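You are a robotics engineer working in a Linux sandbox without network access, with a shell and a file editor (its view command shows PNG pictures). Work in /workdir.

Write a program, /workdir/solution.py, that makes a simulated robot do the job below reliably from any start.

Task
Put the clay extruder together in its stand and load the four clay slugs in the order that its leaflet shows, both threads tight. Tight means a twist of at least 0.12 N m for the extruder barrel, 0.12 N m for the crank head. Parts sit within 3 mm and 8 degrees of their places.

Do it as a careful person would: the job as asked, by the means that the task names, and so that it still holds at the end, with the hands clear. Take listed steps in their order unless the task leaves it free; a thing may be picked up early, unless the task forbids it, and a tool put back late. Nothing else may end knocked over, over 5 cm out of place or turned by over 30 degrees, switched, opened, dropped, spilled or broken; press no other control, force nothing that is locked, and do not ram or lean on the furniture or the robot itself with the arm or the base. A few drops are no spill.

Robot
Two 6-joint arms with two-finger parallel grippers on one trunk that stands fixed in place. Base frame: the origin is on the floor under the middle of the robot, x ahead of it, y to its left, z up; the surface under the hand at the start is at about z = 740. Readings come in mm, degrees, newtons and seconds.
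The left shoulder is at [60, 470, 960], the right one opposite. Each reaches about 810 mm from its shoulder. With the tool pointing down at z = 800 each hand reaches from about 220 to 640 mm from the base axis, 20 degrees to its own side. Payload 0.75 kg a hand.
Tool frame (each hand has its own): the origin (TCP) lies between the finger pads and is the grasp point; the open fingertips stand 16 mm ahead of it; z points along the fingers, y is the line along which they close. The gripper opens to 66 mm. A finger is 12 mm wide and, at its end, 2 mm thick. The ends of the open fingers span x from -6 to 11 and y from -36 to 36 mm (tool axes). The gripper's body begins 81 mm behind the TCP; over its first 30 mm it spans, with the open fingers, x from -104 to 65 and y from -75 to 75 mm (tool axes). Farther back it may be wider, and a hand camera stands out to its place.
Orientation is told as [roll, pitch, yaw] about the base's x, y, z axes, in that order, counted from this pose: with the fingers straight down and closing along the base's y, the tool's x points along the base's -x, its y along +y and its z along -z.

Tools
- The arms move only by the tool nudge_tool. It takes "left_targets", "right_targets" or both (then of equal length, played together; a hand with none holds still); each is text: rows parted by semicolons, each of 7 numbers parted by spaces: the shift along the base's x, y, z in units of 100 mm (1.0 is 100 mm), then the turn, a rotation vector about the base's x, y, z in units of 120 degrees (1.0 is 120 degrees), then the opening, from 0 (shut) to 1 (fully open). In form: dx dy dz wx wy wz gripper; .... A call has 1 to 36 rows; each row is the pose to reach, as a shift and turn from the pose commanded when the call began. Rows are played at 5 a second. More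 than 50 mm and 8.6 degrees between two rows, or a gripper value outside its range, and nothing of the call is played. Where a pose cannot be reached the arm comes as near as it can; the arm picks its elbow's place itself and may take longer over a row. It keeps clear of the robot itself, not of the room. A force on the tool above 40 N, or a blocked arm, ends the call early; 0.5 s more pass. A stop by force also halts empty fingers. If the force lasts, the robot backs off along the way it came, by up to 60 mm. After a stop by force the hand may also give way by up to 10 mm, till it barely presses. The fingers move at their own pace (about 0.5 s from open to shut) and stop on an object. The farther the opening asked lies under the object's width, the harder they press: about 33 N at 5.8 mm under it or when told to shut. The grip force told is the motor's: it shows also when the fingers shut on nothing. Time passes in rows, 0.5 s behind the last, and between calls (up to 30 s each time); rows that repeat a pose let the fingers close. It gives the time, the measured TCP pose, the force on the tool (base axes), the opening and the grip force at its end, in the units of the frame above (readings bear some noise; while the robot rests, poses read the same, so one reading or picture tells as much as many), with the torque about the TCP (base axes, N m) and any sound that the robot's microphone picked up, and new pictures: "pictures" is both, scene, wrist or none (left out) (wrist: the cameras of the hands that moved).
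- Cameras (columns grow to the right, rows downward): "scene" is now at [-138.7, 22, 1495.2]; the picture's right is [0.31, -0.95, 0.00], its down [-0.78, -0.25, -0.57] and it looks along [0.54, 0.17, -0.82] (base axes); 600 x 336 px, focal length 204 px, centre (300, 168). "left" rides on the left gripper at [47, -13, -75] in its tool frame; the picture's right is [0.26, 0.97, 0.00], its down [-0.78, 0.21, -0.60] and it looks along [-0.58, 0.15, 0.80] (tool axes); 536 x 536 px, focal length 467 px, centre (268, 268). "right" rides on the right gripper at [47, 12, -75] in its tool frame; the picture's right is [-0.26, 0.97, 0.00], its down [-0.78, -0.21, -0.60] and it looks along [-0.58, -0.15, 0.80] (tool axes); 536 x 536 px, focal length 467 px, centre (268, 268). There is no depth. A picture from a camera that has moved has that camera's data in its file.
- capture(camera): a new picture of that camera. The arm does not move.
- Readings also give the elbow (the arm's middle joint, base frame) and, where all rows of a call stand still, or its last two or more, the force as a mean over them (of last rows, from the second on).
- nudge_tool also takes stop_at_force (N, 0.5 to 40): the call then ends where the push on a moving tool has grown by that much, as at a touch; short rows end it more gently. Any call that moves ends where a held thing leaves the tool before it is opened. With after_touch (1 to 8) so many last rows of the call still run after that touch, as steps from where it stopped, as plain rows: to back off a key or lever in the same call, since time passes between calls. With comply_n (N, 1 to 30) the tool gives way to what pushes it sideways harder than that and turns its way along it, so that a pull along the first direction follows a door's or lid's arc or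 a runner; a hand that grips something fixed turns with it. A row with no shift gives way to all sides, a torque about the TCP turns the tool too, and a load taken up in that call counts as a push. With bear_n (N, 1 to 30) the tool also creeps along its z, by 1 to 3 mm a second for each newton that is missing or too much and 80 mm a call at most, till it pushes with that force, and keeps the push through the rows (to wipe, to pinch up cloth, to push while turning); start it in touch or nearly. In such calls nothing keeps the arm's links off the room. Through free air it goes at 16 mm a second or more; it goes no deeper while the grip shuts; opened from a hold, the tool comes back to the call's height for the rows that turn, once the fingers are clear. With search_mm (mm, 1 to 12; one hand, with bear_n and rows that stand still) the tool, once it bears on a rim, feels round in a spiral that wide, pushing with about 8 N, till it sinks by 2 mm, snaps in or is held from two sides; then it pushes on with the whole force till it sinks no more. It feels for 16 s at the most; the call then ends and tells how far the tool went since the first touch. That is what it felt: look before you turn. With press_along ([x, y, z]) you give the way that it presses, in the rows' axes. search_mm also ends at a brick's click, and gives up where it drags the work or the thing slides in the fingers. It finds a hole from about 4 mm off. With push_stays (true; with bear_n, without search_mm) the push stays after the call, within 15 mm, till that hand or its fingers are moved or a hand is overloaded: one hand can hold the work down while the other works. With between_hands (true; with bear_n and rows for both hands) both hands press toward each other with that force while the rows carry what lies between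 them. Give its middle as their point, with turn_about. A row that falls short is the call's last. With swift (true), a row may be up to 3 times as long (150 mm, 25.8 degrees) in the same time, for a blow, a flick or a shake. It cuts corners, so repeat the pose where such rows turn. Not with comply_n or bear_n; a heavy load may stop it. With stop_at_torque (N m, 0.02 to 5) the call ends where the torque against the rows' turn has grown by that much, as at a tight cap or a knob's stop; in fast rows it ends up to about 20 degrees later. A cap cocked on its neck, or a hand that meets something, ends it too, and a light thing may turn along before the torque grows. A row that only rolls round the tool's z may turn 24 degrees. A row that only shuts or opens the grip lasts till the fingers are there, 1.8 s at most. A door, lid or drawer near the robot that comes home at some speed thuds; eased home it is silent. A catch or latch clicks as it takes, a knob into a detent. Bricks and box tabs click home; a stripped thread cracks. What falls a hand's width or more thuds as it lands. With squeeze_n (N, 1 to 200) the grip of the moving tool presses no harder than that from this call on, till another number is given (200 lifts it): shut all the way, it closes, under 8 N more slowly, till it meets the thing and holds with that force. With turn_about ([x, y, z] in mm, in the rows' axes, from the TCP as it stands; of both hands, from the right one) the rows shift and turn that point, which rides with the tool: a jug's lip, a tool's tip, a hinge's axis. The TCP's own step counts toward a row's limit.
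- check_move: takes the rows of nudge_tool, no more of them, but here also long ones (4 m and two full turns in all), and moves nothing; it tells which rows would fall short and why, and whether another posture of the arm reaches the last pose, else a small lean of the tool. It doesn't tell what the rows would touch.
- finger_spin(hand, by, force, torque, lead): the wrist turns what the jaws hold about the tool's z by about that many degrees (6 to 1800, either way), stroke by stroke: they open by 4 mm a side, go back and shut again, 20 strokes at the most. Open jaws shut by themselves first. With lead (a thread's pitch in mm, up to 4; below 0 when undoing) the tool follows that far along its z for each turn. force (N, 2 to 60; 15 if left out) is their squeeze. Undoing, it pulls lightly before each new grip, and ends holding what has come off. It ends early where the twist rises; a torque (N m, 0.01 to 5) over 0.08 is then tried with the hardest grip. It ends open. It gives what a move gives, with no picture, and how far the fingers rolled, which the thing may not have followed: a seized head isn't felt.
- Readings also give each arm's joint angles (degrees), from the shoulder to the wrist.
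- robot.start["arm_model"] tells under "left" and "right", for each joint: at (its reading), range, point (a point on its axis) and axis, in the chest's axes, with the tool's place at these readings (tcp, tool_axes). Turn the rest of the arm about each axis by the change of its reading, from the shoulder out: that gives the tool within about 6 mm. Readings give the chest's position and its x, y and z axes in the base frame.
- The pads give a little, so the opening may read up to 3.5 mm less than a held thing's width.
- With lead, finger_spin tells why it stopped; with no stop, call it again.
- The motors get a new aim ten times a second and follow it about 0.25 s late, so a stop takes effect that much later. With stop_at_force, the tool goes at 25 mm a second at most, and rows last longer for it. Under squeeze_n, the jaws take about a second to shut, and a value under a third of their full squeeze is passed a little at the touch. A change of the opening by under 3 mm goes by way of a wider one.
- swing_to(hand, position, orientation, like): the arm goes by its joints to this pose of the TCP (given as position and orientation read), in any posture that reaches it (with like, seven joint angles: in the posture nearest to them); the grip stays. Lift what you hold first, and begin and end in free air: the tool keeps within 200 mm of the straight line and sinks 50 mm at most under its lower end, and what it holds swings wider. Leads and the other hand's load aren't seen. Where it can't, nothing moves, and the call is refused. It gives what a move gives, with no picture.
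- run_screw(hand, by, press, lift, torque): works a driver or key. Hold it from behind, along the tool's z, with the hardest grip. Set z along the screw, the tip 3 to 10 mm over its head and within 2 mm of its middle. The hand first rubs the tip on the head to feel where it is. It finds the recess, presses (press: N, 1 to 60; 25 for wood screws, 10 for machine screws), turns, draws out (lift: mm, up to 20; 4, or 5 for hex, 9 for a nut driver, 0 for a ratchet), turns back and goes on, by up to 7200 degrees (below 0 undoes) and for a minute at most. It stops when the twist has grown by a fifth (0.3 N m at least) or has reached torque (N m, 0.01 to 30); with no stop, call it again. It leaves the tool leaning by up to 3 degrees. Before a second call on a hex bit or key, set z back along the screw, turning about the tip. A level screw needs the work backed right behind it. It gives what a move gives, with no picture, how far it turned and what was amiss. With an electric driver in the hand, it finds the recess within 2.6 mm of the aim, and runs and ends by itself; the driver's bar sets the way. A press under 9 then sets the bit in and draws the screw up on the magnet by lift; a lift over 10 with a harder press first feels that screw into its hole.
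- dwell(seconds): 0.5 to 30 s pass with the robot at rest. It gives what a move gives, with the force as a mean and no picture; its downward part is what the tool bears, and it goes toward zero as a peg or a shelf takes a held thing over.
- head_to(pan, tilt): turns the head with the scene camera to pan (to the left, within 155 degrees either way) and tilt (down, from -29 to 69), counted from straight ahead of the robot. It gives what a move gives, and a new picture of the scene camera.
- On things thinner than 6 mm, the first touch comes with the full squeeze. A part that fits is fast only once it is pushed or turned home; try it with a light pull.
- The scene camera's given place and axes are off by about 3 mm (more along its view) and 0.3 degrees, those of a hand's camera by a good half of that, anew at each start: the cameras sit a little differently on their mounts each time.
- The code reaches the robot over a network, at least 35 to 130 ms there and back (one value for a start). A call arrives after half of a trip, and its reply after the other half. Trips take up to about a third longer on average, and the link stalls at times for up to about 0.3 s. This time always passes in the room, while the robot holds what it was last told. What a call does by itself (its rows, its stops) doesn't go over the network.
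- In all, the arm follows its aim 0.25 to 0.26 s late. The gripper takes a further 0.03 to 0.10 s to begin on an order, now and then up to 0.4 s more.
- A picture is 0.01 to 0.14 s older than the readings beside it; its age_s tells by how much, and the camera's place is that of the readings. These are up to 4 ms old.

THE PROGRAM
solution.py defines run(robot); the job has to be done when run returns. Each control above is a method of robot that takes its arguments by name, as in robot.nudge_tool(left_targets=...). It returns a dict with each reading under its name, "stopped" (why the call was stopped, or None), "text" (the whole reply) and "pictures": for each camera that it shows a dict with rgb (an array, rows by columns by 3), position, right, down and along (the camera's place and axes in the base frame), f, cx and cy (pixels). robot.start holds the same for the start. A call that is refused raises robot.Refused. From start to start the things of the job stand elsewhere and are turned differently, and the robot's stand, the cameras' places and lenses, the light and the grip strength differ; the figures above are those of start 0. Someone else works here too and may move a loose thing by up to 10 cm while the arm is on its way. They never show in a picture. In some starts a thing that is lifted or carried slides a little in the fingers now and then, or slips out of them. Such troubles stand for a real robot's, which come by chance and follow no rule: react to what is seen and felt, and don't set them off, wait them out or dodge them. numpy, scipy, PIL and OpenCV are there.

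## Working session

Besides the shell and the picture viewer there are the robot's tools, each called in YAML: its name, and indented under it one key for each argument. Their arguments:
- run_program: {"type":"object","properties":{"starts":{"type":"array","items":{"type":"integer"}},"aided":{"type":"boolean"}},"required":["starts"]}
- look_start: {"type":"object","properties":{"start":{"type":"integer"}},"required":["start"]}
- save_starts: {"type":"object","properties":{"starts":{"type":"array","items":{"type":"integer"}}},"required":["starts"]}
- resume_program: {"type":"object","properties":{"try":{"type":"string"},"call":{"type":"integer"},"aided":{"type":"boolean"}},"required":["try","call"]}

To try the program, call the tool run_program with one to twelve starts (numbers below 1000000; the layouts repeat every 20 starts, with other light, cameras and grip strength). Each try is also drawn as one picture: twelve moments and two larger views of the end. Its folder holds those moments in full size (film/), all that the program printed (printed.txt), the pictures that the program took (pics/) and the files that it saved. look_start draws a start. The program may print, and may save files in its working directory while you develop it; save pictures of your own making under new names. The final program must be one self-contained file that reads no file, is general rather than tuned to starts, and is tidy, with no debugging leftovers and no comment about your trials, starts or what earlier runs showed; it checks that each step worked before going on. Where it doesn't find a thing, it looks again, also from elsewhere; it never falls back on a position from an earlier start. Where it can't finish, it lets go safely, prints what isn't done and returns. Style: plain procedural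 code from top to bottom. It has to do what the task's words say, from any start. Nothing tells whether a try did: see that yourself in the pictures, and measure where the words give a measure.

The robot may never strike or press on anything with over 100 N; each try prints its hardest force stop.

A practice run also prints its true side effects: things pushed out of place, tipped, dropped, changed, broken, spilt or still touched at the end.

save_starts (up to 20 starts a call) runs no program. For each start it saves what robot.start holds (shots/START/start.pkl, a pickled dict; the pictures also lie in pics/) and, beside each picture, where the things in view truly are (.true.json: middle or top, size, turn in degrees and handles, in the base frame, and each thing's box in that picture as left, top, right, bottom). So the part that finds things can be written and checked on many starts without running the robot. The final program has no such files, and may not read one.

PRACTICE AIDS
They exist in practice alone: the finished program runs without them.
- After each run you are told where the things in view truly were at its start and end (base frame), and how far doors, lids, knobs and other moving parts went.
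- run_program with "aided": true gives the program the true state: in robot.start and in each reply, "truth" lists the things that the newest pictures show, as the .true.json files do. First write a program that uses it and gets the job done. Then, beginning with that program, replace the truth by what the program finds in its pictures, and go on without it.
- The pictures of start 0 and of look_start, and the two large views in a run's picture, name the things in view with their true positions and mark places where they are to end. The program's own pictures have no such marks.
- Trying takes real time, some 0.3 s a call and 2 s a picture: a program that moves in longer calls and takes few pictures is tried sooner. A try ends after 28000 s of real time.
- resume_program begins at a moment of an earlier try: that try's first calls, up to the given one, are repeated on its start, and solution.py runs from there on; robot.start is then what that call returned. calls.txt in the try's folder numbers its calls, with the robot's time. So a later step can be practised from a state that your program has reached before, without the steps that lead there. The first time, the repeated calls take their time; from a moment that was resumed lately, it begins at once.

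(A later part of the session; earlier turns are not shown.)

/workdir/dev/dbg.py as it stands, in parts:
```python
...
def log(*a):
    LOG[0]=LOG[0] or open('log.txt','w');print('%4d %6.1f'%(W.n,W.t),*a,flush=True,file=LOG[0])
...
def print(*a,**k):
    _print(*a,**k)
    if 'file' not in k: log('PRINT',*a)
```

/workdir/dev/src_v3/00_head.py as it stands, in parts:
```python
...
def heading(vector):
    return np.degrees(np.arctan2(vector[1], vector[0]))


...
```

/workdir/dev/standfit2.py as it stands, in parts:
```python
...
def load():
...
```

```bash
cd /workdir; cat > dev/an50.py <<'E'
import sys,glob,pickle,re,numpy as np,os
for f in sorted(glob.glob('dev/src/*.py'))[:1]: exec(open(f).read())
np.set_printoptions(precision=2,suppress=True,linewidth=250)
def calls(d):
    f=open(d+'/calls.pkl','rb');o=[]
    while True:
        try:o.append(pickle.load(f))
        except EOFError:return o
def strokes(pats):
  for d in sorted(sum([glob.glob('runs/%s*'%r) for r in pats],[])):
    if not os.path.exists(d+'/calls.pkl'): continue
    L=open(d+'/log.txt').read().splitlines();C=calls(d);rng=[];gf=0
    for l in L:
        w=l.split()
        if len(w)>3 and w[2]=='screw' and w[3] in('barrel','crank'): name=w[3]
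        if len(w)>3 and w[2]=='plan_strokes': tilt=w[6]
        if len(w)>3 and w[2]=='fingers' and w[3]=='0': gf=float(w[6])
        if len(w)>2 and w[2]=='grip': a=int(w[0])
        if len(w)>2 and w[2]=='twists': rng.append((name,tilt,a,int(w[0]),gf))
    for k,(name,tilt,a,b,gf) in enumerate(rng):
        cs=[c for c in C if a<=c['n']<=b];rows=[];tw={'barrel':(0,0,5),'crank':(0,0,11)}[name]
        for i,c in enumerate(cs):
            ax=c['read'][0][:,2];told=-np.dot(c['T'],ax)/-ax[2];lag=(c['qc']-c['qr'])[5]/-ax[2]
            still=i>0 and np.allclose(c['aim'][1],cs[i-1]['aim'][1]) and np.allclose(c['aim'][0],cs[i-1]['aim'][0])
            if still and len(rows)>1: rows.pop()
            P=c['true'][1]+c['true'][0]@tw
            rows.append(((told+.25*(lag-.3))/2,c['op'],*P,heading(c['true'][0][:,1]),told,lag))
        last=k==len(rng)-1 or rng[k+1][0]!=name
        yield d[5:],name,tilt,gf,a,last,np.array(rows)
if __name__=='__main__':
  for d,name,tilt,gf,a,last,r in strokes(sys.argv[1:]):
    if len(r)<3: continue
    dop=r[1:,1]-r[0,1];dr=np.linalg.norm(r[1:,2:4]-r[0,2:4],axis=1)
    if not last and r[1:,0].max()<.17: print(d,name,tilt,'gf',gf,'free felt %.2f max %.2f dop %.1f..%.1f drift %.1f'%(np.median(r[1:,0]),r[1:,0].max(),dop.min(),dop.max(),dr.max()))
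    else:
        i=max(0,np.argmax(r[1:,0]>.13)-2)
        print(d,name,tilt,'gf',gf,'TIGHT',' '.join('%.0f/%+.1f/%.1f'%(100*f,o,x) for f,o,x in list(zip(r[1:,0],dop,dr))[i:i+16]))
E
python3 dev/an50.py 026 027 028 029 037 | cut -c1-220
```

```text
026_start144 barrel 0 gf 33.3 free felt 0.03 max 0.10 dop 0.0..0.6 drift 0.5
026_start144 barrel 0 gf 32.9 free felt 0.04 max 0.08 dop 0.0..0.2 drift 2.2
026_start144 barrel 0 gf 33.0 free felt 0.04 max 0.10 dop 0.0..0.0 drift 1.3
026_start144 barrel 0 gf 33.0 TIGHT 10/-0.1/1.4 8/-0.1/1.8 22/-0.1/2.0 25/-0.1/2.0 27/-0.1/2.0 32/+0.1/1.8 25/+0.4/1.9 20/+0.5/1.8 10/-0.8/2.1 17/-1.6/3.9 21/-1.4/4.1 33/-1.4/3.9 36/-1.8/4.4
026_start144 crank 0 gf 32.8 free felt 0.05 max 0.10 dop 0.0..0.0 drift 1.6
026_start144 crank 0 gf 33.1 free felt 0.04 max 0.10 dop 0.0..0.0 drift 2.1
026_start144 crank 0 gf 32.8 free felt 0.07 max 0.11 dop 0.0..0.0 drift 2.4
026_start144 crank 0 gf 32.8 free felt 0.05 max 0.08 dop 0.0..0.0 drift 1.3
026_start144 crank 0 gf 33.0 free felt 0.06 max 0.10 dop 0.0..0.0 drift 1.4
026_start144 crank 0 gf 32.4 free felt 0.05 max 0.11 dop 0.0..0.0 drift 1.9
026_start144 crank 0 gf 32.9 TIGHT 10/+0.0/0.3 18/+0.0/0.6 29/+0.0/0.8 24/+0.0/0.9 15/-0.3/1.0 45/-0.3/1.2
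026_start148 barrel 0 gf 23.6 free felt 0.05 max 0.08 dop -1.6..-1.6 drift 1.6
026_start148 barrel 0 gf 23.2 free felt 0.05 max 0.07 dop -1.7..0.0 drift 0.6
026_start148 barrel 0 gf 23.1 free felt 0.05 max 0.09 dop -1.5..0.1 drift 1.2
026_start148 barrel 0 gf 22.6 TIGHT 2/-1.2/1.4 10/-1.2/1.3 18/-1.2/1.4 16/-1.2/1.3 24/-1.2/1.2 20/-1.2/1.1 36/-1.2/0.4
026_start149 barrel 0 gf 20.9 free felt 0.02 max 0.07 dop 0.0..0.0 drift 0.5
026_start149 barrel 0 gf 21.1 free felt 0.05 max 0.11 dop -0.1..0.0 drift 1.1
026_start149 barrel 0 gf 21.0 free felt -0.01 max 0.03 dop -0.3..0.0 drift 0.6
026_start149 barrel 0 gf 20.9 TIGHT 2/-0.1/0.7 9/-0.4/0.7 22/-0.4/0.7 30/-0.2/1.1 31/+0.2/1.5 26/+0.6/2.3 4/+0.0/3.2 12/-1.6/5.1 16/-1.7/5.7 3/-2.6/6.5 27/-27.9/2.6
026_start150 barrel 0 gf 20.6 free felt 0.07 max 0.11 dop -1.7..0.0 drift 1.6
026_start150 barrel 0 gf 20.9 free felt 0.05 max 0.10 dop -0.8..0.0 drift 2.6
026_start150 barrel 0 gf 21.1 free felt 0.03 max 0.09 dop -2.1..0.0 drift 2.1
026_start150 barrel 0 gf 20.8 TIGHT 11/-0.5/0.9 12/-0.5/0.9 21/-0.5/0.9 21/-0.5/1.0 24/-0.5/1.1 24/-0.5/1.6 18/-0.2/1.4 22/-0.2/1.5 15/+0.2/1.0 18/+0.2/1.3 3/-0.9/2.0 11/-1.7/2.6 23/-1.7/2.7 27/-1.2/3.5 13/-2.2/4.5 6/-7.
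026_start152 barrel 0 gf 24.8 free felt 0.08 max 0.11 dop -1.2..0.0 drift 1.1
026_start152 barrel 0 gf 24.8 free felt 0.03 max 0.10 dop -0.7..0.0 drift 1.9
026_start152 barrel 0 gf 24.7 free felt 0.05 max 0.11 dop 0.0..0.0 drift 1.2
026_start152 barrel 0 gf 25.3 TIGHT 9/+0.0/2.6 12/+0.0/2.5 15/+0.0/2.6 10/-0.3/2.2 10/-1.6/1.6 26/-1.7/1.4 22/-1.7/1.0 40/-1.3/0.9
026_start152 crank 0 gf 25.1 free felt 0.03 max 0.10 dop 0.0..0.0 drift 0.7
026_start152 crank 0 gf 25.5 free felt 0.06 max 0.09 dop 0.0..0.0 drift 1.0
026_start152 crank 0 gf 24.6 free felt 0.03 max 0.06 dop 0.0..0.0 drift 1.6
026_start152 crank 0 gf 24.9 free felt 0.02 max 0.06 dop 0.0..0.0 drift 0.5
026_start152 crank 0 gf 25.2 free felt 0.04 max 0.08 dop 0.0..0.0 drift 1.1
026_start152 crank 0 gf 25.2 free felt 0.04 max 0.08 dop 0.0..0.0 drift 1.3
026_start152 crank 0 gf 24.4 TIGHT 7/+0.0/0.1 15/+0.0/0.3 17/+0.0/0.2 25/+0.0/0.2 22/+0.0/0.1 29/-0.6/0.3 26/-0.2/0.1 37/+0.0/0.4
026_start157 barrel 0 gf 33.6 free felt 0.05 max 0.08 dop -0.1..0.1 drift 1.3
026_start157 barrel 0 gf 33.0 free felt 0.06 max 0.10 dop -0.3..-0.2 drift 2.4
026_start157 barrel 0 gf 32.7 free felt 0.06 max 0.11 dop -1.7..0.0 drift 2.5
026_start157 barrel 0 gf 33.5 TIGHT 7/-0.4/1.1 8/-0.5/1.0 19/-0.5/0.9 20/-0.5/0.9 26/-0.5/0.8 26/-0.5/0.9 45/-0.4/0.8
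026_start157 crank 4 gf 32.5 free felt 0.06 max 0.09 dop 0.0..0.0 drift 1.0
026_start157 crank 4 gf 32.5 free felt 0.04 max 0.07 dop 0.0..0.0 drift 2.3
026_start157 crank 4 gf 32.8 free felt 0.03 max 0.10 dop 0.0..0.0 drift 0.9
026_start157 crank 4 gf 32.4 free felt 0.04 max 0.09 dop 0.0..0.0 drift 1.9
026_start157 crank 4 gf 32.8 free felt 0.06 max 0.08 dop 0.0..0.0 drift 1.3
026_start157 crank 4 gf 32.9 free felt 0.07 max 0.08 dop -0.1..0.0 drift 0.7
026_start157 crank 4 gf 32.7 free felt 0.04 max 0.09 dop 0.0..0.0 drift 1.4
026_start157 crank 4 gf 33.1 free felt 0.06 max 0.08 dop -0.2..0.1 drift 2.3
026_start157 crank 4 gf 32.8 TIGHT 8/+0.0/1.1 8/+0.0/1.5 17/+0.0/1.5 26/+0.0/1.4 26/+0.0/1.5
026_start157 crank 4 gf 33.0 TIGHT 30/+0.0/0.1 34/+0.0/0.1
027_start143 barrel 20 gf 34.1 free felt 0.03 max 0.12 dop 0.0..0.1 drift 1.7
027_start143 barrel 20 gf 32.8 free felt -0.02 max 0.02 dop -0.8..0.0 drift 1.3
027_start143 barrel 20 gf 33.1 free felt 0.01 max 0.05 dop -1.4..-0.1 drift 3.8
027_start143 barrel 20 gf 32.7 free felt 0.00 max 0.10 dop -0.8..0.0 drift 2.7
027_start143 barrel 20 gf 33.3 free felt 0.02 max 0.06 dop -0.1..0.0 drift 2.2
027_start143 barrel 20 gf 33.0 free felt 0.00 max 0.03 dop 0.0..0.0 drift 2.3
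027_start143 barrel 20 gf 32.7 free felt -0.02 max 0.02 dop -0.1..0.0 drift 2.1
027_start143 barrel 20 gf 32.5 free felt -0.01 max 0.06 dop -0.7..-0.7 drift 2.3
027_start143 barrel 20 gf 32.8 TIGHT 3/-0.8/0.2 10/-0.8/0.3 52/-0.2/0.8
027_start143 crank 32 gf 32.7 free felt -0.02 max 0.05 dop 0.0..0.0 drift 3.6
027_start143 crank 32 gf 33.1 free felt -0.02 max 0.00 dop 0.0..0.0 drift 2.4
027_start143 crank 32 gf 32.5 free felt -0.01 max 0.07 dop 0.0..0.0 drift 2.5
027_start143 crank 32 gf 32.9 free felt 0.04 max 0.09 dop 0.0..0.0 drift 1.6
027_start143 crank 32 gf 32.7 free felt -0.00 max 0.09 dop -0.1..0.0 drift 3.0
027_start143 crank 32 gf 32.9 free felt -0.06 max -0.03 dop 0.0..0.0 drift 1.7
027_start143 crank 32 gf 33.2 free felt -0.00 max 0.06 dop 0.0..0.0 drift 3.1
027_start143 crank 32 gf 32.6 free felt -0.01 max 0.00 dop 0.0..0.0 drift 1.7
027_start143 crank 32 gf 32.9 free felt -0.03 max 0.05 dop 0.0..0.0 drift 2.9
027_start143 crank 32 gf 33.1 free felt -0.05 max -0.02 dop 0.0..0.0 drift 2.1
027_start143 crank 32 gf 33.6 free felt -0.04 max 0.09 dop 0.0..0.0 drift 2.2
027_start143 crank 32 gf 33.1 TIGHT 1/+0.0/2.0 8/+0.0/2.0 26/+0.0/1.7
027_start143 crank 32 gf 33.1 TIGHT 11/+0.0/0.2 19/-0.6/0.9 41/-0.2/0.6
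027_start148 barrel 0 gf 22.7 free felt 0.04 max 0.07 dop 0.0..0.0 drift 2.3
027_start148 barrel 0 gf 23.5 free felt 0.04 max 0.10 dop -0.2..0.0 drift 1.9
027_start148 barrel 0 gf 23.4 free felt 0.04 max 0.07 dop -1.7..0.0 drift 2.2
027_start148 barrel 0 gf 23.3 TIGHT 7/-1.0/0.7 12/-1.0/0.5 20/-1.0/0.5 27/-1.0/0.5 22/-1.0/0.5 34/-1.5/0.5
027_start148 crank 0 gf 23.2 free felt 0.05 max 0.10 dop 0.0..0.0 drift 1.0
027_start148 crank 0 gf 22.3 free felt 0.05 max 0.07 dop 0.0..0.0 drift 1.4
027_start148 crank 0 gf 23.1 free felt 0.03 max 0.07 dop 0.0..0.0 drift 1.1
027_start148 crank 0 gf 22.8 free felt 0.05 max 0.08 dop 0.0..0.0 drift 0.8
027_start148 crank 0 gf 22.9 free felt 0.04 max 0.08 dop 0.0..0.0 drift 1.1
027_start148 crank 0 gf 22.7 free felt 0.04 max 0.06 dop -0.7..0.0 drift 0.7
027_start148 crank 0 gf 22.9 TIGHT 9/+0.0/0.4 14/+0.0/0.4 19/+0.0/0.3 21/+0.0/0.2 21/+0.0/0.2 26/+0.1/0.1 28/+0.6/0.4
027_start149 barrel 0 gf 21.6 free felt 0.04 max 0.10 dop -0.7..0.0 drift 1.1
027_start149 barrel 0 gf 20.5 free felt 0.01 max 0.05 dop 0.0..0.0 drift 0.5
027_start149 barrel 0 gf 21.4 free felt 0.03 max 0.09 dop -1.0..-0.7 drift 2.3
027_start149 barrel 0 gf 21.8 TIGHT 11/+0.1/0.8 11/+0.1/0.9 17/+0.1/1.0 12/+0.1/0.9 17/+0.1/1.1 22/+0.1/1.0 28/+0.1/1.2 26/+0.3/1.6
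027_start149 crank 0 gf 21.1 free felt 0.00 max 0.08 dop 0.0..0.0 drift 2.1
027_start149 crank 0 gf 20.5 free felt -0.01 max 0.05 dop 0.0..0.0 drift 1.0
027_start149 crank 0 gf 20.8 free felt 0.00 max 0.03 dop 0.0..0.0 drift 1.1
027_start149 crank 0 gf 21.0 free felt -0.02 max 0.04 dop 0.0..0.0 drift 0.6
027_start149 crank 0 gf 20.9 free felt -0.03 max 0.02 dop 0.0..0.0 drift 1.3
027_start149 crank 0 gf 20.9 free felt -0.05 max -0.03 dop 0.0..0.0 drift 0.6
027_start149 crank 0 gf 20.9 TIGHT 4/+0.0/0.1 17/+0.0/0.2 10/+0.0/0.3 18/+0.1/0.5 18/+0.1/0.6 24/+0.7/0.9 7/+0.3/1.5 15/-0.5/2.7 4/-1.7/3.0 39/-2.7/10.3
027_start150 barrel 0 gf 20.9 free felt 0.08 max 0.11 dop 0.0..0.0 drift 1.5
027_start150 barrel 0 gf 21.0 free felt 0.05 max 0.09 dop -0.1..0.2 drift 2.1
027_start150 barrel 0 gf 20.1 free felt 0.04 max 0.11 dop -0.6..0.1 drift 2.4
027_start150 barrel 0 gf 21.1 TIGHT 8/-0.8/0.7 9/-0.8/0.7 20/-0.8/1.2 15/-0.8/1.2 23/-0.8/1.1 21/-0.7/0.8 24/-0.5/0.9 21/-0.4/1.0
027_start150 barrel 0 gf 20.9 TIGHT 28/+0.4/0.6 31/+0.7/0.7
027_start150 crank 0 gf 21.3 free felt 0.06 max 0.08 dop 0.0..0.0 drift 1.0
027_start150 crank 0 gf 20.5 free felt 0.08 max 0.10 dop 0.0..0.0 drift 0.7
027_start150 crank 0 gf 21.1 free felt 0.06 max 0.10 dop -0.4..0.2 drift 1.8
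027_start150 crank 0 gf 21.2 free felt 0.05 max 0.09 dop -0.1..0.2 drift 2.3
027_start150 crank 0 gf 20.6 free felt 0.06 max 0.10 dop 0.0..0.4 drift 1.1
027_start150 crank 0 gf 20.9 free felt 0.07 max 0.11 dop 0.0..0.0 drift 1.3
027_start150 crank 0 gf 21.3 TIGHT 8/+0.0/0.4 22/+0.0/0.5 23/+0.0/0.4 18/+0.0/0.7 26/+0.0/0.8 34/+0.1/0.9
027_start155 barrel 0 gf 32.3 free felt 0.04 max 0.08 dop -0.1..0.0 drift 2.5
027_start155 barrel 0 gf 31.4 free felt 0.06 max 0.10 dop -0.1..0.0 drift 1.4
027_start155 barrel 0 gf 32.3 free felt 0.06 max 0.11 dop -0.1..0.0 drift 2.4
027_start155 barrel 0 gf 32.0 TIGHT 6/+0.0/0.8 11/+0.0/0.7 23/+0.0/0.8 21/+0.0/0.7 31/+0.0/0.8
027_start155 crank 0 gf 31.8 free felt 0.06 max 0.08 dop 0.0..0.0 drift 0.8
027_start155 crank 0 gf 31.5 free felt 0.07 max 0.11 dop 0.0..0.0 drift 1.4
027_start155 crank 0 gf 31.8 free felt 0.08 max 0.13 dop -0.3..0.0 drift 1.9
027_start155 crank 0 gf 32.1 free felt 0.08 max 0.10 dop 0.0..0.0 drift 0.8
027_start155 crank 0 gf 32.6 free felt 0.06 max 0.11 dop 0.0..0.0 drift 1.2
027_start155 crank 0 gf 32.2 free felt 0.10 max 0.12 dop 0.0..0.0 drift 1.4
027_start155 crank 0 gf 32.2 TIGHT 9/+0.0/0.5 20/+0.0/0.5 24/+0.0/0.5 22/+0.0/0.6 24/+0.0/0.5 27/+0.0/0.5
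027_start158 barrel 8 gf 32.7 free felt 0.06 max 0.10 dop -1.3..-1.2 drift 2.3
027_start158 barrel 8 gf 33.2 free felt 0.03 max 0.06 dop -0.1..0.1 drift 2.4
027_start158 barrel 8 gf 33.7 free felt 0.06 max 0.10 dop -1.0..-0.5 drift 3.0
027_start158 barrel 8 gf 32.9 free felt 0.03 max 0.10 dop -0.6..0.0 drift 1.8
027_start158 barrel 8 gf 33.1 free felt 0.05 max 0.07 dop 0.0..0.0 drift 1.0
027_start158 barrel 8 gf 32.6 free felt 0.05 max 0.10 dop 0.0..0.0 drift 2.0
027_start158 barrel 8 gf 33.1 free felt 0.05 max 0.07 dop 0.0..0.0 drift 1.5
027_start158 barrel 8 gf 33.3 free felt 0.03 max 0.06 dop -0.1..0.0 drift 0.5
027_start158 barrel 8 gf 33.1 TIGHT 3/-0.1/0.6 11/-0.1/0.9 17/-0.1/0.8 21/-0.1/0.7 32/-0.1/0.7
028_start158 barrel 8 gf 32.6 free felt 0.04 max 0.07 dop -1.7..-0.1 drift 4.3
028_start158 barrel 8 gf 33.6 free felt 0.03 max 0.07 dop 0.0..0.0 drift 2.7
028_start158 barrel 8 gf 33.6 free felt 0.05 max 0.08 dop -0.2..0.0 drift 0.9
028_start158 barrel 8 gf 32.8 free felt 0.03 max 0.08 dop -0.1..0.0 drift 1.0
028_start158 barrel 8 gf 33.3 free felt 0.02 max 0.07 dop -0.1..0.0 drift 2.6
028_start158 barrel 8 gf 33.1 free felt 0.04 max 0.07 dop -0.1..0.0 drift 3.1
028_start158 barrel 8 gf 33.3 free felt 0.04 max 0.08 dop -0.3..-0.2 drift 2.6
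028_start158 barrel 8 gf 33.2 free felt 0.05 max 0.09 dop -0.3..-0.2 drift 2.7
028_start158 barrel 8 gf 32.9 TIGHT 11/-0.2/0.7 20/-0.2/0.9 17/-0.2/1.0 18/-0.3/0.6 41/-0.3/0.9
028_start158 crank 20 gf 33.1 free felt 0.02 max 0.05 dop 0.0..0.0 drift 2.3
028_start158 crank 20 gf 33.2 free felt -0.03 max 0.05 dop 0.0..0.0 drift 0.9
028_start158 crank 20 gf 32.9 free felt 0.02 max 0.10 dop 0.0..0.0 drift 2.7
028_start158 crank 20 gf 33.0 free felt 0.01 max 0.07 dop 0.0..0.0 drift 1.4
028_start158 crank 20 gf 32.5 free felt 0.01 max 0.11 dop 0.0..0.0 drift 2.5
028_start158 crank 20 gf 32.6 free felt -0.02 max -0.02 dop 0.0..0.0 drift 1.4
028_start158 crank 20 gf 32.8 free felt 0.03 max 0.09 dop 0.0..0.0 drift 2.3
028_start158 crank 20 gf 33.1 free felt -0.04 max -0.03 dop -0.2..0.0 drift 2.4
028_start158 crank 20 gf 33.0 free felt 0.03 max 0.10 dop -0.3..0.0 drift 1.8
028_start158 crank 20 gf 33.5 free felt -0.01 max 0.06 dop 0.0..0.0 drift 1.1
028_start158 crank 20 gf 32.6 free felt 0.06 max 0.10 dop 0.0..0.0 drift 3.3
028_start158 crank 20 gf 33.2 free felt -0.01 max 0.02 dop -0.1..0.0 drift 1.6
028_start158 crank 20 gf 32.6 TIGHT 9/+0.0/1.3 9/+0.0/1.5 17/+0.0/1.8 22/+0.0/2.2 20/+0.1/2.4 23/+0.1/2.9 20/+0.2/3.8
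028_start160 barrel 0 gf 33.0 free felt 0.04 max 0.08 dop -0.2..0.0 drift 1.7
028_start160 barrel 0 gf 33.1 free felt 0.05 max 0.10 dop 0.0..0.0 drift 0.6
028_start160 barrel 0 gf 32.8 free felt 0.06 max 0.10 dop -1.3..0.0 drift 1.0
028_start160 barrel 0 gf 33.3 TIGHT 6/-1.6/1.0 3/-1.6/0.8 14/-1.6/0.9 14/-1.6/0.8 20/-1.6/0.6 25/-1.6/0.7 25/-1.6/0.8 29/-1.6/0.8 51/-1.6/0.9
028_start160 crank 4 gf 32.8 free felt 0.07 max 0.10 dop 0.0..0.0 drift 2.1
028_start160 crank 4 gf 33.0 free felt 0.07 max 0.11 dop 0.0..0.0 drift 1.8
028_start160 crank 4 gf 32.7 free felt 0.07 max 0.11 dop 0.0..0.0 drift 0.9
028_start160 crank 4 gf 33.2 free felt 0.08 max 0.09 dop 0.0..0.0 drift 0.8
028_start160 crank 4 gf 33.3 free felt 0.06 max 0.09 dop 0.0..0.0 drift 1.8
028_start160 crank 4 gf 32.8 free felt 0.08 max 0.10 dop 0.0..0.0 drift 1.8
028_start160 crank 4 gf 32.8 free felt 0.07 max 0.11 dop 0.0..0.6 drift 1.4
028_start160 crank 4 gf 33.3 TIGHT 2/+0.0/0.2 14/+0.0/0.6 11/+0.0/0.7 22/+0.0/0.6 23/+0.0/0.5 22/+0.0/0.4 28/+0.0/0.7
028_start160 crank 4 gf 32.6 TIGHT 29/-0.2/0.3 50/-0.1/0.6
028_start161 barrel 0 gf 32.3 free felt 0.05 max 0.09 dop -1.7..0.0 drift 1.3
028_start161 barrel 0 gf 32.0 free felt 0.05 max 0.08 dop -1.6..0.0 drift 1.3
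028_start161 barrel 0 gf 32.1 free felt 0.05 max 0.08 dop -0.4..0.0 drift 1.1
028_start161 barrel 0 gf 31.7 TIGHT 6/+0.0/1.5 8/+0.0/1.8 21/+0.0/1.5 19/-0.1/1.5 22/-0.1/1.5 12/-0.3/1.2 -3/-1.6/1.6 23/-2.1/1.0 29/-2.1/1.0
028_start161 crank 0 gf 32.1 free felt 0.05 max 0.08 dop 0.0..0.3 drift 1.3
028_start161 crank 0 gf 32.3 free felt 0.04 max 0.09 dop 0.0..0.0 drift 1.6
028_start161 crank 0 gf 31.8 free felt 0.05 max 0.07 dop -0.5..0.0 drift 1.1
028_start161 crank 0 gf 32.2 free felt 0.03 max 0.09 dop 0.0..0.0 drift 0.8
028_start161 crank 0 gf 31.5 free felt 0.04 max 0.08 dop 0.0..0.0 drift 1.2
028_start161 crank 0 gf 31.9 TIGHT 5/+0.0/0.4 11/+0.0/0.4 18/+0.0/0.4 22/+0.0/0.4 25/+0.0/0.4 37/+0.0/0.5
028_start162 barrel 0 gf 33.0 free felt 0.07 max 0.09 dop 0.0..0.0 drift 1.2
028_start162 barrel 0 gf 32.9 free felt 0.05 max 0.09 dop -1.6..-1.0 drift 1.6
028_start162 barrel 0 gf 32.9 free felt 0.06 max 0.10 dop -0.5..-0.4 drift 1.3
028_start162 barrel 0 gf 32.3 TIGHT 7/+0.0/0.8 8/+0.0/1.9 17/+0.0/1.8 20/+0.0/1.7 27/+0.0/1.7 26/+0.0/1.6 38/+0.1/1.3
028_start162 crank 0 gf 33.2 free felt 0.03 max 0.05 dop 0.0..0.0 drift 1.5
028_start162 crank 0 gf 32.6 free felt -0.00 max 0.03 dop 0.0..0.0 drift 1.4
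028_start162 crank 0 gf 32.8 free felt 0.02 max 0.06 dop -0.2..0.0 drift 1.2
028_start162 crank 0 gf 33.1 free felt 0.03 max 0.04 dop 0.0..0.0 drift 1.6
028_start162 crank 0 gf 33.3 free felt -0.01 max 0.03 dop 0.0..0.0 drift 1.1
028_start162 crank 0 gf 32.9 free felt -0.02 max 0.02 dop 0.0..0.0 drift 0.6
028_start162 crank 0 gf 32.8 TIGHT 13/+0.0/0.3 13/+0.0/0.3 17/+0.0/0.6 19/+0.0/0.4 29/-0.6/0.3 49/-0.3/0.3
028_start165 barrel 0 gf 32.8 free felt 0.02 max 0.08 dop 0.0..0.0 drift 1.7
028_start165 barrel 0 gf 32.3 free felt 0.02 max 0.08 dop -0.3..-0.2 drift 0.7
028_start165 barrel 0 gf 30.9 free felt 0.02 max 0.07 dop -0.2..-0.1 drift 1.3
028_start165 barrel 0 gf 32.5 TIGHT 5/-0.4/0.9 11/-0.4/1.0 14/-0.4/0.9 14/-0.4/1.3 18/-0.4/1.4 23/-0.4/1.5 31/-0.4/1.0
028_start165 crank 0 gf 33.8 free felt 0.05 max 0.08 dop -0.1..0.1 drift 1.6
028_start165 crank 0 gf 32.7 free felt 0.05 max 0.10 dop 0.0..0.0 drift 0.8
028_start165 crank 0 gf 33.0 free felt 0.05 max 0.08 dop 0.0..0.0 drift 0.6
028_start165 crank 0 gf 32.9 free felt 0.04 max 0.08 dop 0.0..0.0 drift 1.3
028_start165 crank 0 gf 32.8 free felt 0.03 max 0.07 dop 0.0..0.0 drift 1.2
028_start165 crank 0 gf 33.1 TIGHT 2/+0.0/0.6 6/+0.0/0.9 17/+0.0/0.7 23/+0.0/0.6 21/+0.0/0.7 23/+0.0/0.7 34/+0.0/0.5
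028_start167 barrel 0 gf 33.0 free felt 0.06 max 0.10 dop 0.0..0.0 drift 1.1
028_start167 barrel 0 gf 33.1 free felt 0.07 max 0.10 dop 0.0..0.0 drift 0.6
028_start167 barrel 0 gf 33.3 free felt 0.04 max 0.08 dop -0.1..0.0 drift 1.8
028_start167 barrel 0 gf 33.0 TIGHT 5/+0.0/0.2 7/+0.0/0.2 14/+0.0/0.3 14/+0.0/0.3 18/+0.0/0.3 19/+0.0/0.3 23/+0.0/0.3 34/+0.0/0.3
028_start167 crank 0 gf 32.9 free felt 0.04 max 0.06 dop 0.0..0.0 drift 0.4
028_start167 crank 0 gf 33.2 free felt 0.04 max 0.10 dop 0.0..0.0 drift 0.7
028_start167 crank 0 gf 33.3 free felt 0.04 max 0.08 dop 0.0..0.0 drift 1.1
028_start167 crank 0 gf 32.9 free felt 0.03 max 0.09 dop 0.0..0.0 drift 1.6
028_start167 crank 0 gf 32.9 free felt 0.03 max 0.07 dop 0.0..0.0 drift 0.4
028_start167 crank 0 gf 32.8 free felt 0.03 max 0.07 dop 0.0..0.0 drift 1.4
028_start167 crank 0 gf 32.7 TIGHT 4/+0.0/0.3 13/+0.0/0.2 21/+0.0/0.3 21/+0.0/0.3 25/+0.0/0.3 43/+0.0/0.5
028_start168 barrel 0 gf 26.1 free felt 0.04 max 0.09 dop -0.6..-0.1 drift 1.3
028_start168 barrel 0 gf 26.0 free felt 0.04 max 0.08 dop -1.8..0.0 drift 2.0
028_start168 barrel 0 gf 25.9 free felt 0.04 max 0.07 dop -0.2..0.0 drift 1.2
028_start168 barrel 0 gf 26.4 TIGHT 4/+0.0/0.9 7/+0.0/0.8 13/+0.0/0.9 15/+0.0/0.9 7/-0.3/0.6 15/-2.2/0.4 20/-2.2/0.7 23/-2.2/0.9 22/-2.2/0.9 31/-2.1/1.4
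028_start168 crank 0 gf 25.7 free felt 0.05 max 0.09 dop -0.3..-0.2 drift 0.8
028_start168 crank 0 gf 25.9 free felt 0.05 max 0.08 dop 0.0..0.0 drift 1.3
028_start168 crank 0 gf 25.7 free felt 0.04 max 0.07 dop 0.0..0.0 drift 1.1
028_start168 crank 0 gf 26.0 free felt 0.04 max 0.07 dop 0.0..0.1 drift 1.5
028_start168 crank 0 gf 26.0 free felt 0.05 max 0.07 dop 0.0..0.0 drift 0.9
028_start168 crank 0 gf 25.7 free felt 0.04 max 0.07 dop -0.5..0.0 drift 0.7
028_start168 crank 0 gf 26.0 TIGHT 9/+0.0/0.2 21/+0.0/0.4 21/+0.0/0.5 23/+0.0/0.5 27/+0.0/0.5 34/+0.0/0.2
028_start171 barrel 0 gf 22.0 free felt 0.05 max 0.10 dop -1.6..0.0 drift 1.8
028_start171 barrel 0 gf 22.4 free felt 0.04 max 0.10 dop -1.6..0.0 drift 0.8
028_start171 barrel 0 gf 22.1 free felt 0.05 max 0.12 dop -1.6..-0.7 drift 2.0
028_start171 barrel 0 gf 21.9 TIGHT 1/-0.1/0.9 5/-0.1/0.9 19/-0.1/1.0 17/-0.1/1.0 20/-0.1/1.0 18/+0.0/1.0 16/+0.3/0.6 20/+0.3/0.5
028_start171 crank 0 gf 22.1 free felt 0.06 max 0.13 dop 0.0..0.0 drift 1.1
028_start171 crank 0 gf 21.7 free felt 0.09 max 0.12 dop 0.0..0.0 drift 1.0
028_start171 crank 0 gf 21.7 free felt 0.10 max 0.15 dop 0.0..0.0 drift 1.0
028_start171 crank 0 gf 22.4 free felt 0.09 max 0.15 dop 0.0..0.0 drift 0.7
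028_start171 crank 0 gf 22.0 free felt 0.10 max 0.16 dop 0.0..0.0 drift 0.9
028_start171 crank 0 gf 21.9 TIGHT 7/+0.0/0.4 10/+0.0/0.7 24/+0.0/0.6 23/+0.0/0.6 25/+0.0/0.7 21/+0.1/0.6 29/+0.3/0.5
028_start173 barrel 0 gf 23.9 free felt 0.05 max 0.09 dop -0.2..0.0 drift 2.3
028_start173 barrel 0 gf 24.1 free felt 0.04 max 0.09 dop 0.0..0.1 drift 1.5
028_start173 barrel 0 gf 24.0 free felt 0.05 max 0.10 dop -1.4..0.1 drift 1.2
028_start173 barrel 0 gf 24.1 TIGHT 12/-1.9/0.4 11/-1.9/0.3 22/-1.8/0.5 22/-1.8/0.2 34/-1.4/0.2
028_start173 crank 0 gf 24.0 free felt 0.06 max 0.10 dop 0.0..0.1 drift 1.0
028_start173 crank 0 gf 23.6 free felt 0.08 max 0.12 dop -0.1..0.0 drift 1.0
028_start173 crank 0 gf 23.8 free felt 0.09 max 0.11 dop -0.1..0.0 drift 1.2
028_start173 crank 0 gf 23.8 free felt 0.07 max 0.11 dop 0.0..0.0 drift 0.9
028_start173 crank 0 gf 23.9 free felt 0.08 max 0.10 dop -0.1..0.0 drift 0.9
028_start173 crank 0 gf 24.5 free felt 0.10 max 0.12 dop 0.0..0.0 drift 1.2
028_start173 crank 0 gf 24.4 TIGHT 11/-0.4/0.6 26/-0.4/1.0 25/-0.4/0.8 31/-0.4/0.5
028_start174 barrel 0 gf 33.2 free felt 0.06 max 0.09 dop -1.6..-0.4 drift 2.6
028_start174 barrel 0 gf 33.0 free felt 0.04 max 0.07 dop 0.0..0.1 drift 0.8
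028_start174 barrel 0 gf 32.8 free felt 0.04 max 0.09 dop -0.4..0.0 drift 1.0
028_start174 barrel 0 gf 33.3 TIGHT 8/-0.3/0.2 9/-0.3/0.6 24/-0.3/0.6 28/-0.3/0.5 44/-0.2/0.7
028_start174 crank 0 gf 32.5 free felt 0.06 max 0.09 dop 0.0..0.0 drift 0.6
028_start174 crank 0 gf 32.2 free felt 0.04 max 0.08 dop 0.0..0.0 drift 0.7
028_start174 crank 0 gf 32.9 free felt 0.07 max 0.10 dop 0.0..0.0 drift 0.9
028_start174 crank 0 gf 32.2 free felt 0.07 max 0.09 dop 0.0..0.0 drift 1.2
028_start174 crank 0 gf 33.5 free felt 0.06 max 0.11 dop 0.0..0.0 drift 1.9
028_start174 crank 0 gf 32.7 free felt 0.07 max 0.10 dop 0.0..0.0 drift 0.9
028_start174 crank 0 gf 33.5 TIGHT 10/+0.0/0.2 18/+0.0/0.5 20/+0.0/0.1 24/+0.0/0.2 31/+0.0/0.3
028_start179 barrel 0 gf 33.3 free felt 0.05 max 0.09 dop -1.5..0.0 drift 2.0
028_start179 barrel 0 gf 32.9 free felt 0.05 max 0.11 dop -0.1..0.0 drift 1.0
028_start179 barrel 0 gf 33.0 free felt 0.04 max 0.10 dop 0.0..0.0 drift 1.1
028_start179 barrel 0 gf 32.9 TIGHT 3/+0.1/0.5 4/+0.1/0.6 15/+0.1/0.7 13/+0.1/0.8 15/+0.1/0.8 20/+0.1/0.9 17/+0.1/0.9 30/+0.1/1.0 46/+0.1/1.0
028_start179 crank 0 gf 33.2 free felt 0.04 max 0.09 dop 0.0..0.0 drift 1.3
028_start179 crank 0 gf 33.3 free felt 0.01 max 0.05 dop 0.0..0.0 drift 0.6
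028_start179 crank 0 gf 32.8 free felt 0.03 max 0.09 dop 0.0..0.0 drift 0.9
028_start179 crank 0 gf 32.7 free felt 0.04 max 0.07 dop 0.0..0.0 drift 1.6
028_start179 crank 0 gf 32.8 free felt 0.03 max 0.06 dop 0.0..0.0 drift 1.0
028_start179 crank 0 gf 32.8 free felt 0.03 max 0.08 dop 0.0..0.0 drift 0.9
028_start179 crank 0 gf 32.9 TIGHT 6/+0.0/0.3 17/+0.0/0.2 18/+0.0/0.4 20/+0.0/0.5 24/+0.0/0.6 27/+0.0/0.8
037_start221 barrel 0 gf 33.1 free felt 0.04 max 0.07 dop -0.7..0.0 drift 1.3
037_start221 barrel 0 gf 33.0 free felt 0.05 max 0.10 dop -0.2..0.0 drift 1.0
037_start221 barrel 0 gf 33.3 free felt 0.04 max 0.09 dop -0.8..-0.6 drift 2.4
037_start221 barrel 0 gf 33.2 TIGHT 4/-0.6/1.2 5/-0.6/1.3 14/-0.6/1.2 12/-0.6/1.4 23/-0.6/1.3 18/-0.6/1.4 21/-0.6/1.4 43/-0.6/1.5
037_start221 crank 0 gf 33.6 free felt 0.05 max 0.07 dop 0.0..0.0 drift 1.1
037_start221 crank 0 gf 32.6 free felt 0.03 max 0.06 dop 0.0..0.0 drift 1.1
037_start221 crank 0 gf 32.9 free felt 0.05 max 0.07 dop -0.1..0.0 drift 1.2
037_start221 crank 0 gf 33.5 free felt 0.04 max 0.09 dop 0.0..0.0 drift 1.6
037_start221 crank 0 gf 33.2 free felt 0.05 max 0.06 dop 0.0..0.0 drift 1.3
037_start221 crank 0 gf 32.5 TIGHT 3/+0.0/0.7 10/+0.0/0.6 17/+0.0/0.4 24/+0.0/0.4 20/+0.0/0.4 38/+0.0/0.5
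037_start229 barrel 0 gf 25.4 free felt 0.03 max 0.10 dop -0.1..0.0 drift 2.2
037_start229 barrel 0 gf 25.9 free felt 0.03 max 0.10 dop -0.1..0.0 drift 1.9
037_start229 barrel 0 gf 26.4 free felt -0.02 max 0.05 dop -1.7..0.0 drift 1.3
037_start229 barrel 0 gf 26.2 TIGHT -1/-1.8/0.6 9/-1.8/0.8 18/-1.8/0.8 19/-1.8/0.6 23/-1.8/0.5 40/-1.7/0.4
037_start229 crank 0 gf 25.8 free felt 0.01 max 0.04 dop 0.0..0.0 drift 0.9
037_start229 crank 0 gf 25.7 free felt -0.02 max 0.00 dop 0.0..0.0 drift 0.7
037_start229 crank 0 gf 26.2 free felt -0.03 max 0.01 dop 0.0..0.0 drift 0.9
037_start229 crank 0 gf 26.2 free felt -0.03 max 0.05 dop 0.0..0.0 drift 0.7
037_start229 crank 0 gf 25.8 free felt -0.03 max -0.00 dop 0.0..0.0 drift 1.5
037_start229 crank 0 gf 25.9 free felt -0.04 max 0.00 dop 0.0..0.0 drift 0.7
037_start229 crank 0 gf 26.0 TIGHT 6/+0.0/0.4 15/+0.0/0.4 10/+0.0/0.5 38/+0.1/0.8
037_start237 barrel 0 gf 33.0 free felt 0.05 max 0.08 dop -1.9..-1.4 drift 2.3
037_start237 barrel 0 gf 33.3 free felt 0.06 max 0.10 dop -2.0..0.0 drift 1.3
037_start237 barrel 0 gf 32.7 free felt 0.06 max 0.10 dop -1.6..0.0 drift 1.2
037_start237 barrel 0 gf 33.4 TIGHT 8/+0.0/2.3 9/+0.0/2.4 16/+0.0/2.2 20/+0.0/2.3 26/+0.0/2.3 23/+0.0/2.2 27/+0.0/2.1 43/+0.1/2.7
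037_start237 crank 4 gf 33.3 free felt 0.06 max 0.09 dop 0.0..0.0 drift 2.0
037_start237 crank 4 gf 32.7 free felt 0.07 max 0.10 dop 0.0..0.0 drift 2.1
037_start237 crank 4 gf 32.8 free felt 0.08 max 0.10 dop 0.0..0.0 drift 0.4
037_start237 crank 4 gf 33.3 free felt 0.08 max 0.10 dop 0.0..0.0 drift 1.7
037_start237 crank 4 gf 33.3 free felt 0.07 max 0.09 dop 0.0..0.0 drift 0.8
037_start237 crank 4 gf 33.2 free felt 0.08 max 0.10 dop 0.0..0.0 drift 0.2
037_start237 crank 4 gf 33.1 free felt 0.06 max 0.09 dop 0.0..0.0 drift 1.0
037_start237 crank 4 gf 33.4 free felt 0.06 max 0.10 dop 0.0..0.0 drift 2.3
037_start237 crank 4 gf 33.0 TIGHT 8/+0.0/0.3 17/+0.0/0.3 20/+0.0/0.3 21/+0.0/0.4 23/+0.0/0.6 28/+0.0/0.4
037_start238 barrel 8 gf 29.1 free felt 0.04 max 0.06 dop 0.0..0.0 drift 1.3
037_start238 barrel 8 gf 29.8 free felt 0.05 max 0.08 dop -0.1..0.0 drift 2.1
037_start238 barrel 8 gf 28.3 free felt 0.04 max 0.10 dop -1.5..-1.5 drift 1.4
037_start238 barrel 8 gf 29.0 free felt 0.06 max 0.08 dop -0.1..-0.1 drift 2.0
037_start238 barrel 8 gf 29.0 free felt 0.04 max 0.10 dop 0.0..0.0 drift 1.2
037_start238 barrel 8 gf 28.9 free felt 0.07 max 0.09 dop 0.0..0.0 drift 1.5
037_start238 barrel 8 gf 29.1 free felt 0.04 max 0.09 dop 0.0..0.0 drift 1.1
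037_start238 barrel 8 gf 29.1 free felt 0.05 max 0.08 dop 0.0..0.0 drift 2.0
037_start238 barrel 8 gf 28.7 TIGHT 10/+0.0/0.5 20/+0.0/0.5 26/+0.0/0.6 33/+0.0/0.8
037_start238 crank 20 gf 29.2 free felt 0.00 max 0.10 dop 0.0..0.0 drift 1.8
037_start238 crank 20 gf 28.9 free felt 0.02 max 0.03 dop 0.0..0.0 drift 1.0
037_start238 crank 20 gf 28.7 free felt 0.02 max 0.07 dop 0.0..0.0 drift 6.3
037_start238 crank 20 gf 29.2 free felt 0.02 max 0.02 dop 0.0..0.0 drift 0.9
037_start238 crank 20 gf 28.8 free felt 0.05 max 0.10 dop 0.0..0.0 drift 3.4
037_start238 crank 20 gf 28.9 free felt -0.00 max 0.02 dop -0.6..0.0 drift 0.9
037_start238 crank 20 gf 28.8 free felt 0.04 max 0.11 dop -0.5..0.0 drift 5.2
037_start238 crank 20 gf 28.6 free felt -0.03 max 0.03 dop 0.0..0.0 drift 1.2
037_start238 crank 20 gf 28.8 free felt 0.06 max 0.09 dop 0.0..0.0 drift 3.9
037_start238 crank 20 gf 28.9 free felt -0.02 max -0.02 dop 0.0..0.0 drift 1.6
037_start238 crank 20 gf 28.2 free felt 0.04 max 0.09 dop 0.0..0.0 drift 5.0
037_start238 crank 20 gf 28.5 free felt -0.02 max 0.04 dop 0.0..0.0 drift 0.7
037_start238 crank 20 gf 29.4 TIGHT 5/+0.0/0.9 8/+0.0/0.8 17/+0.0/1.8 23/+0.0/2.2 25/+0.1/2.6 24/+0.2/3.8 15/+0.1/3.6 16/+0.0/3.2
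```

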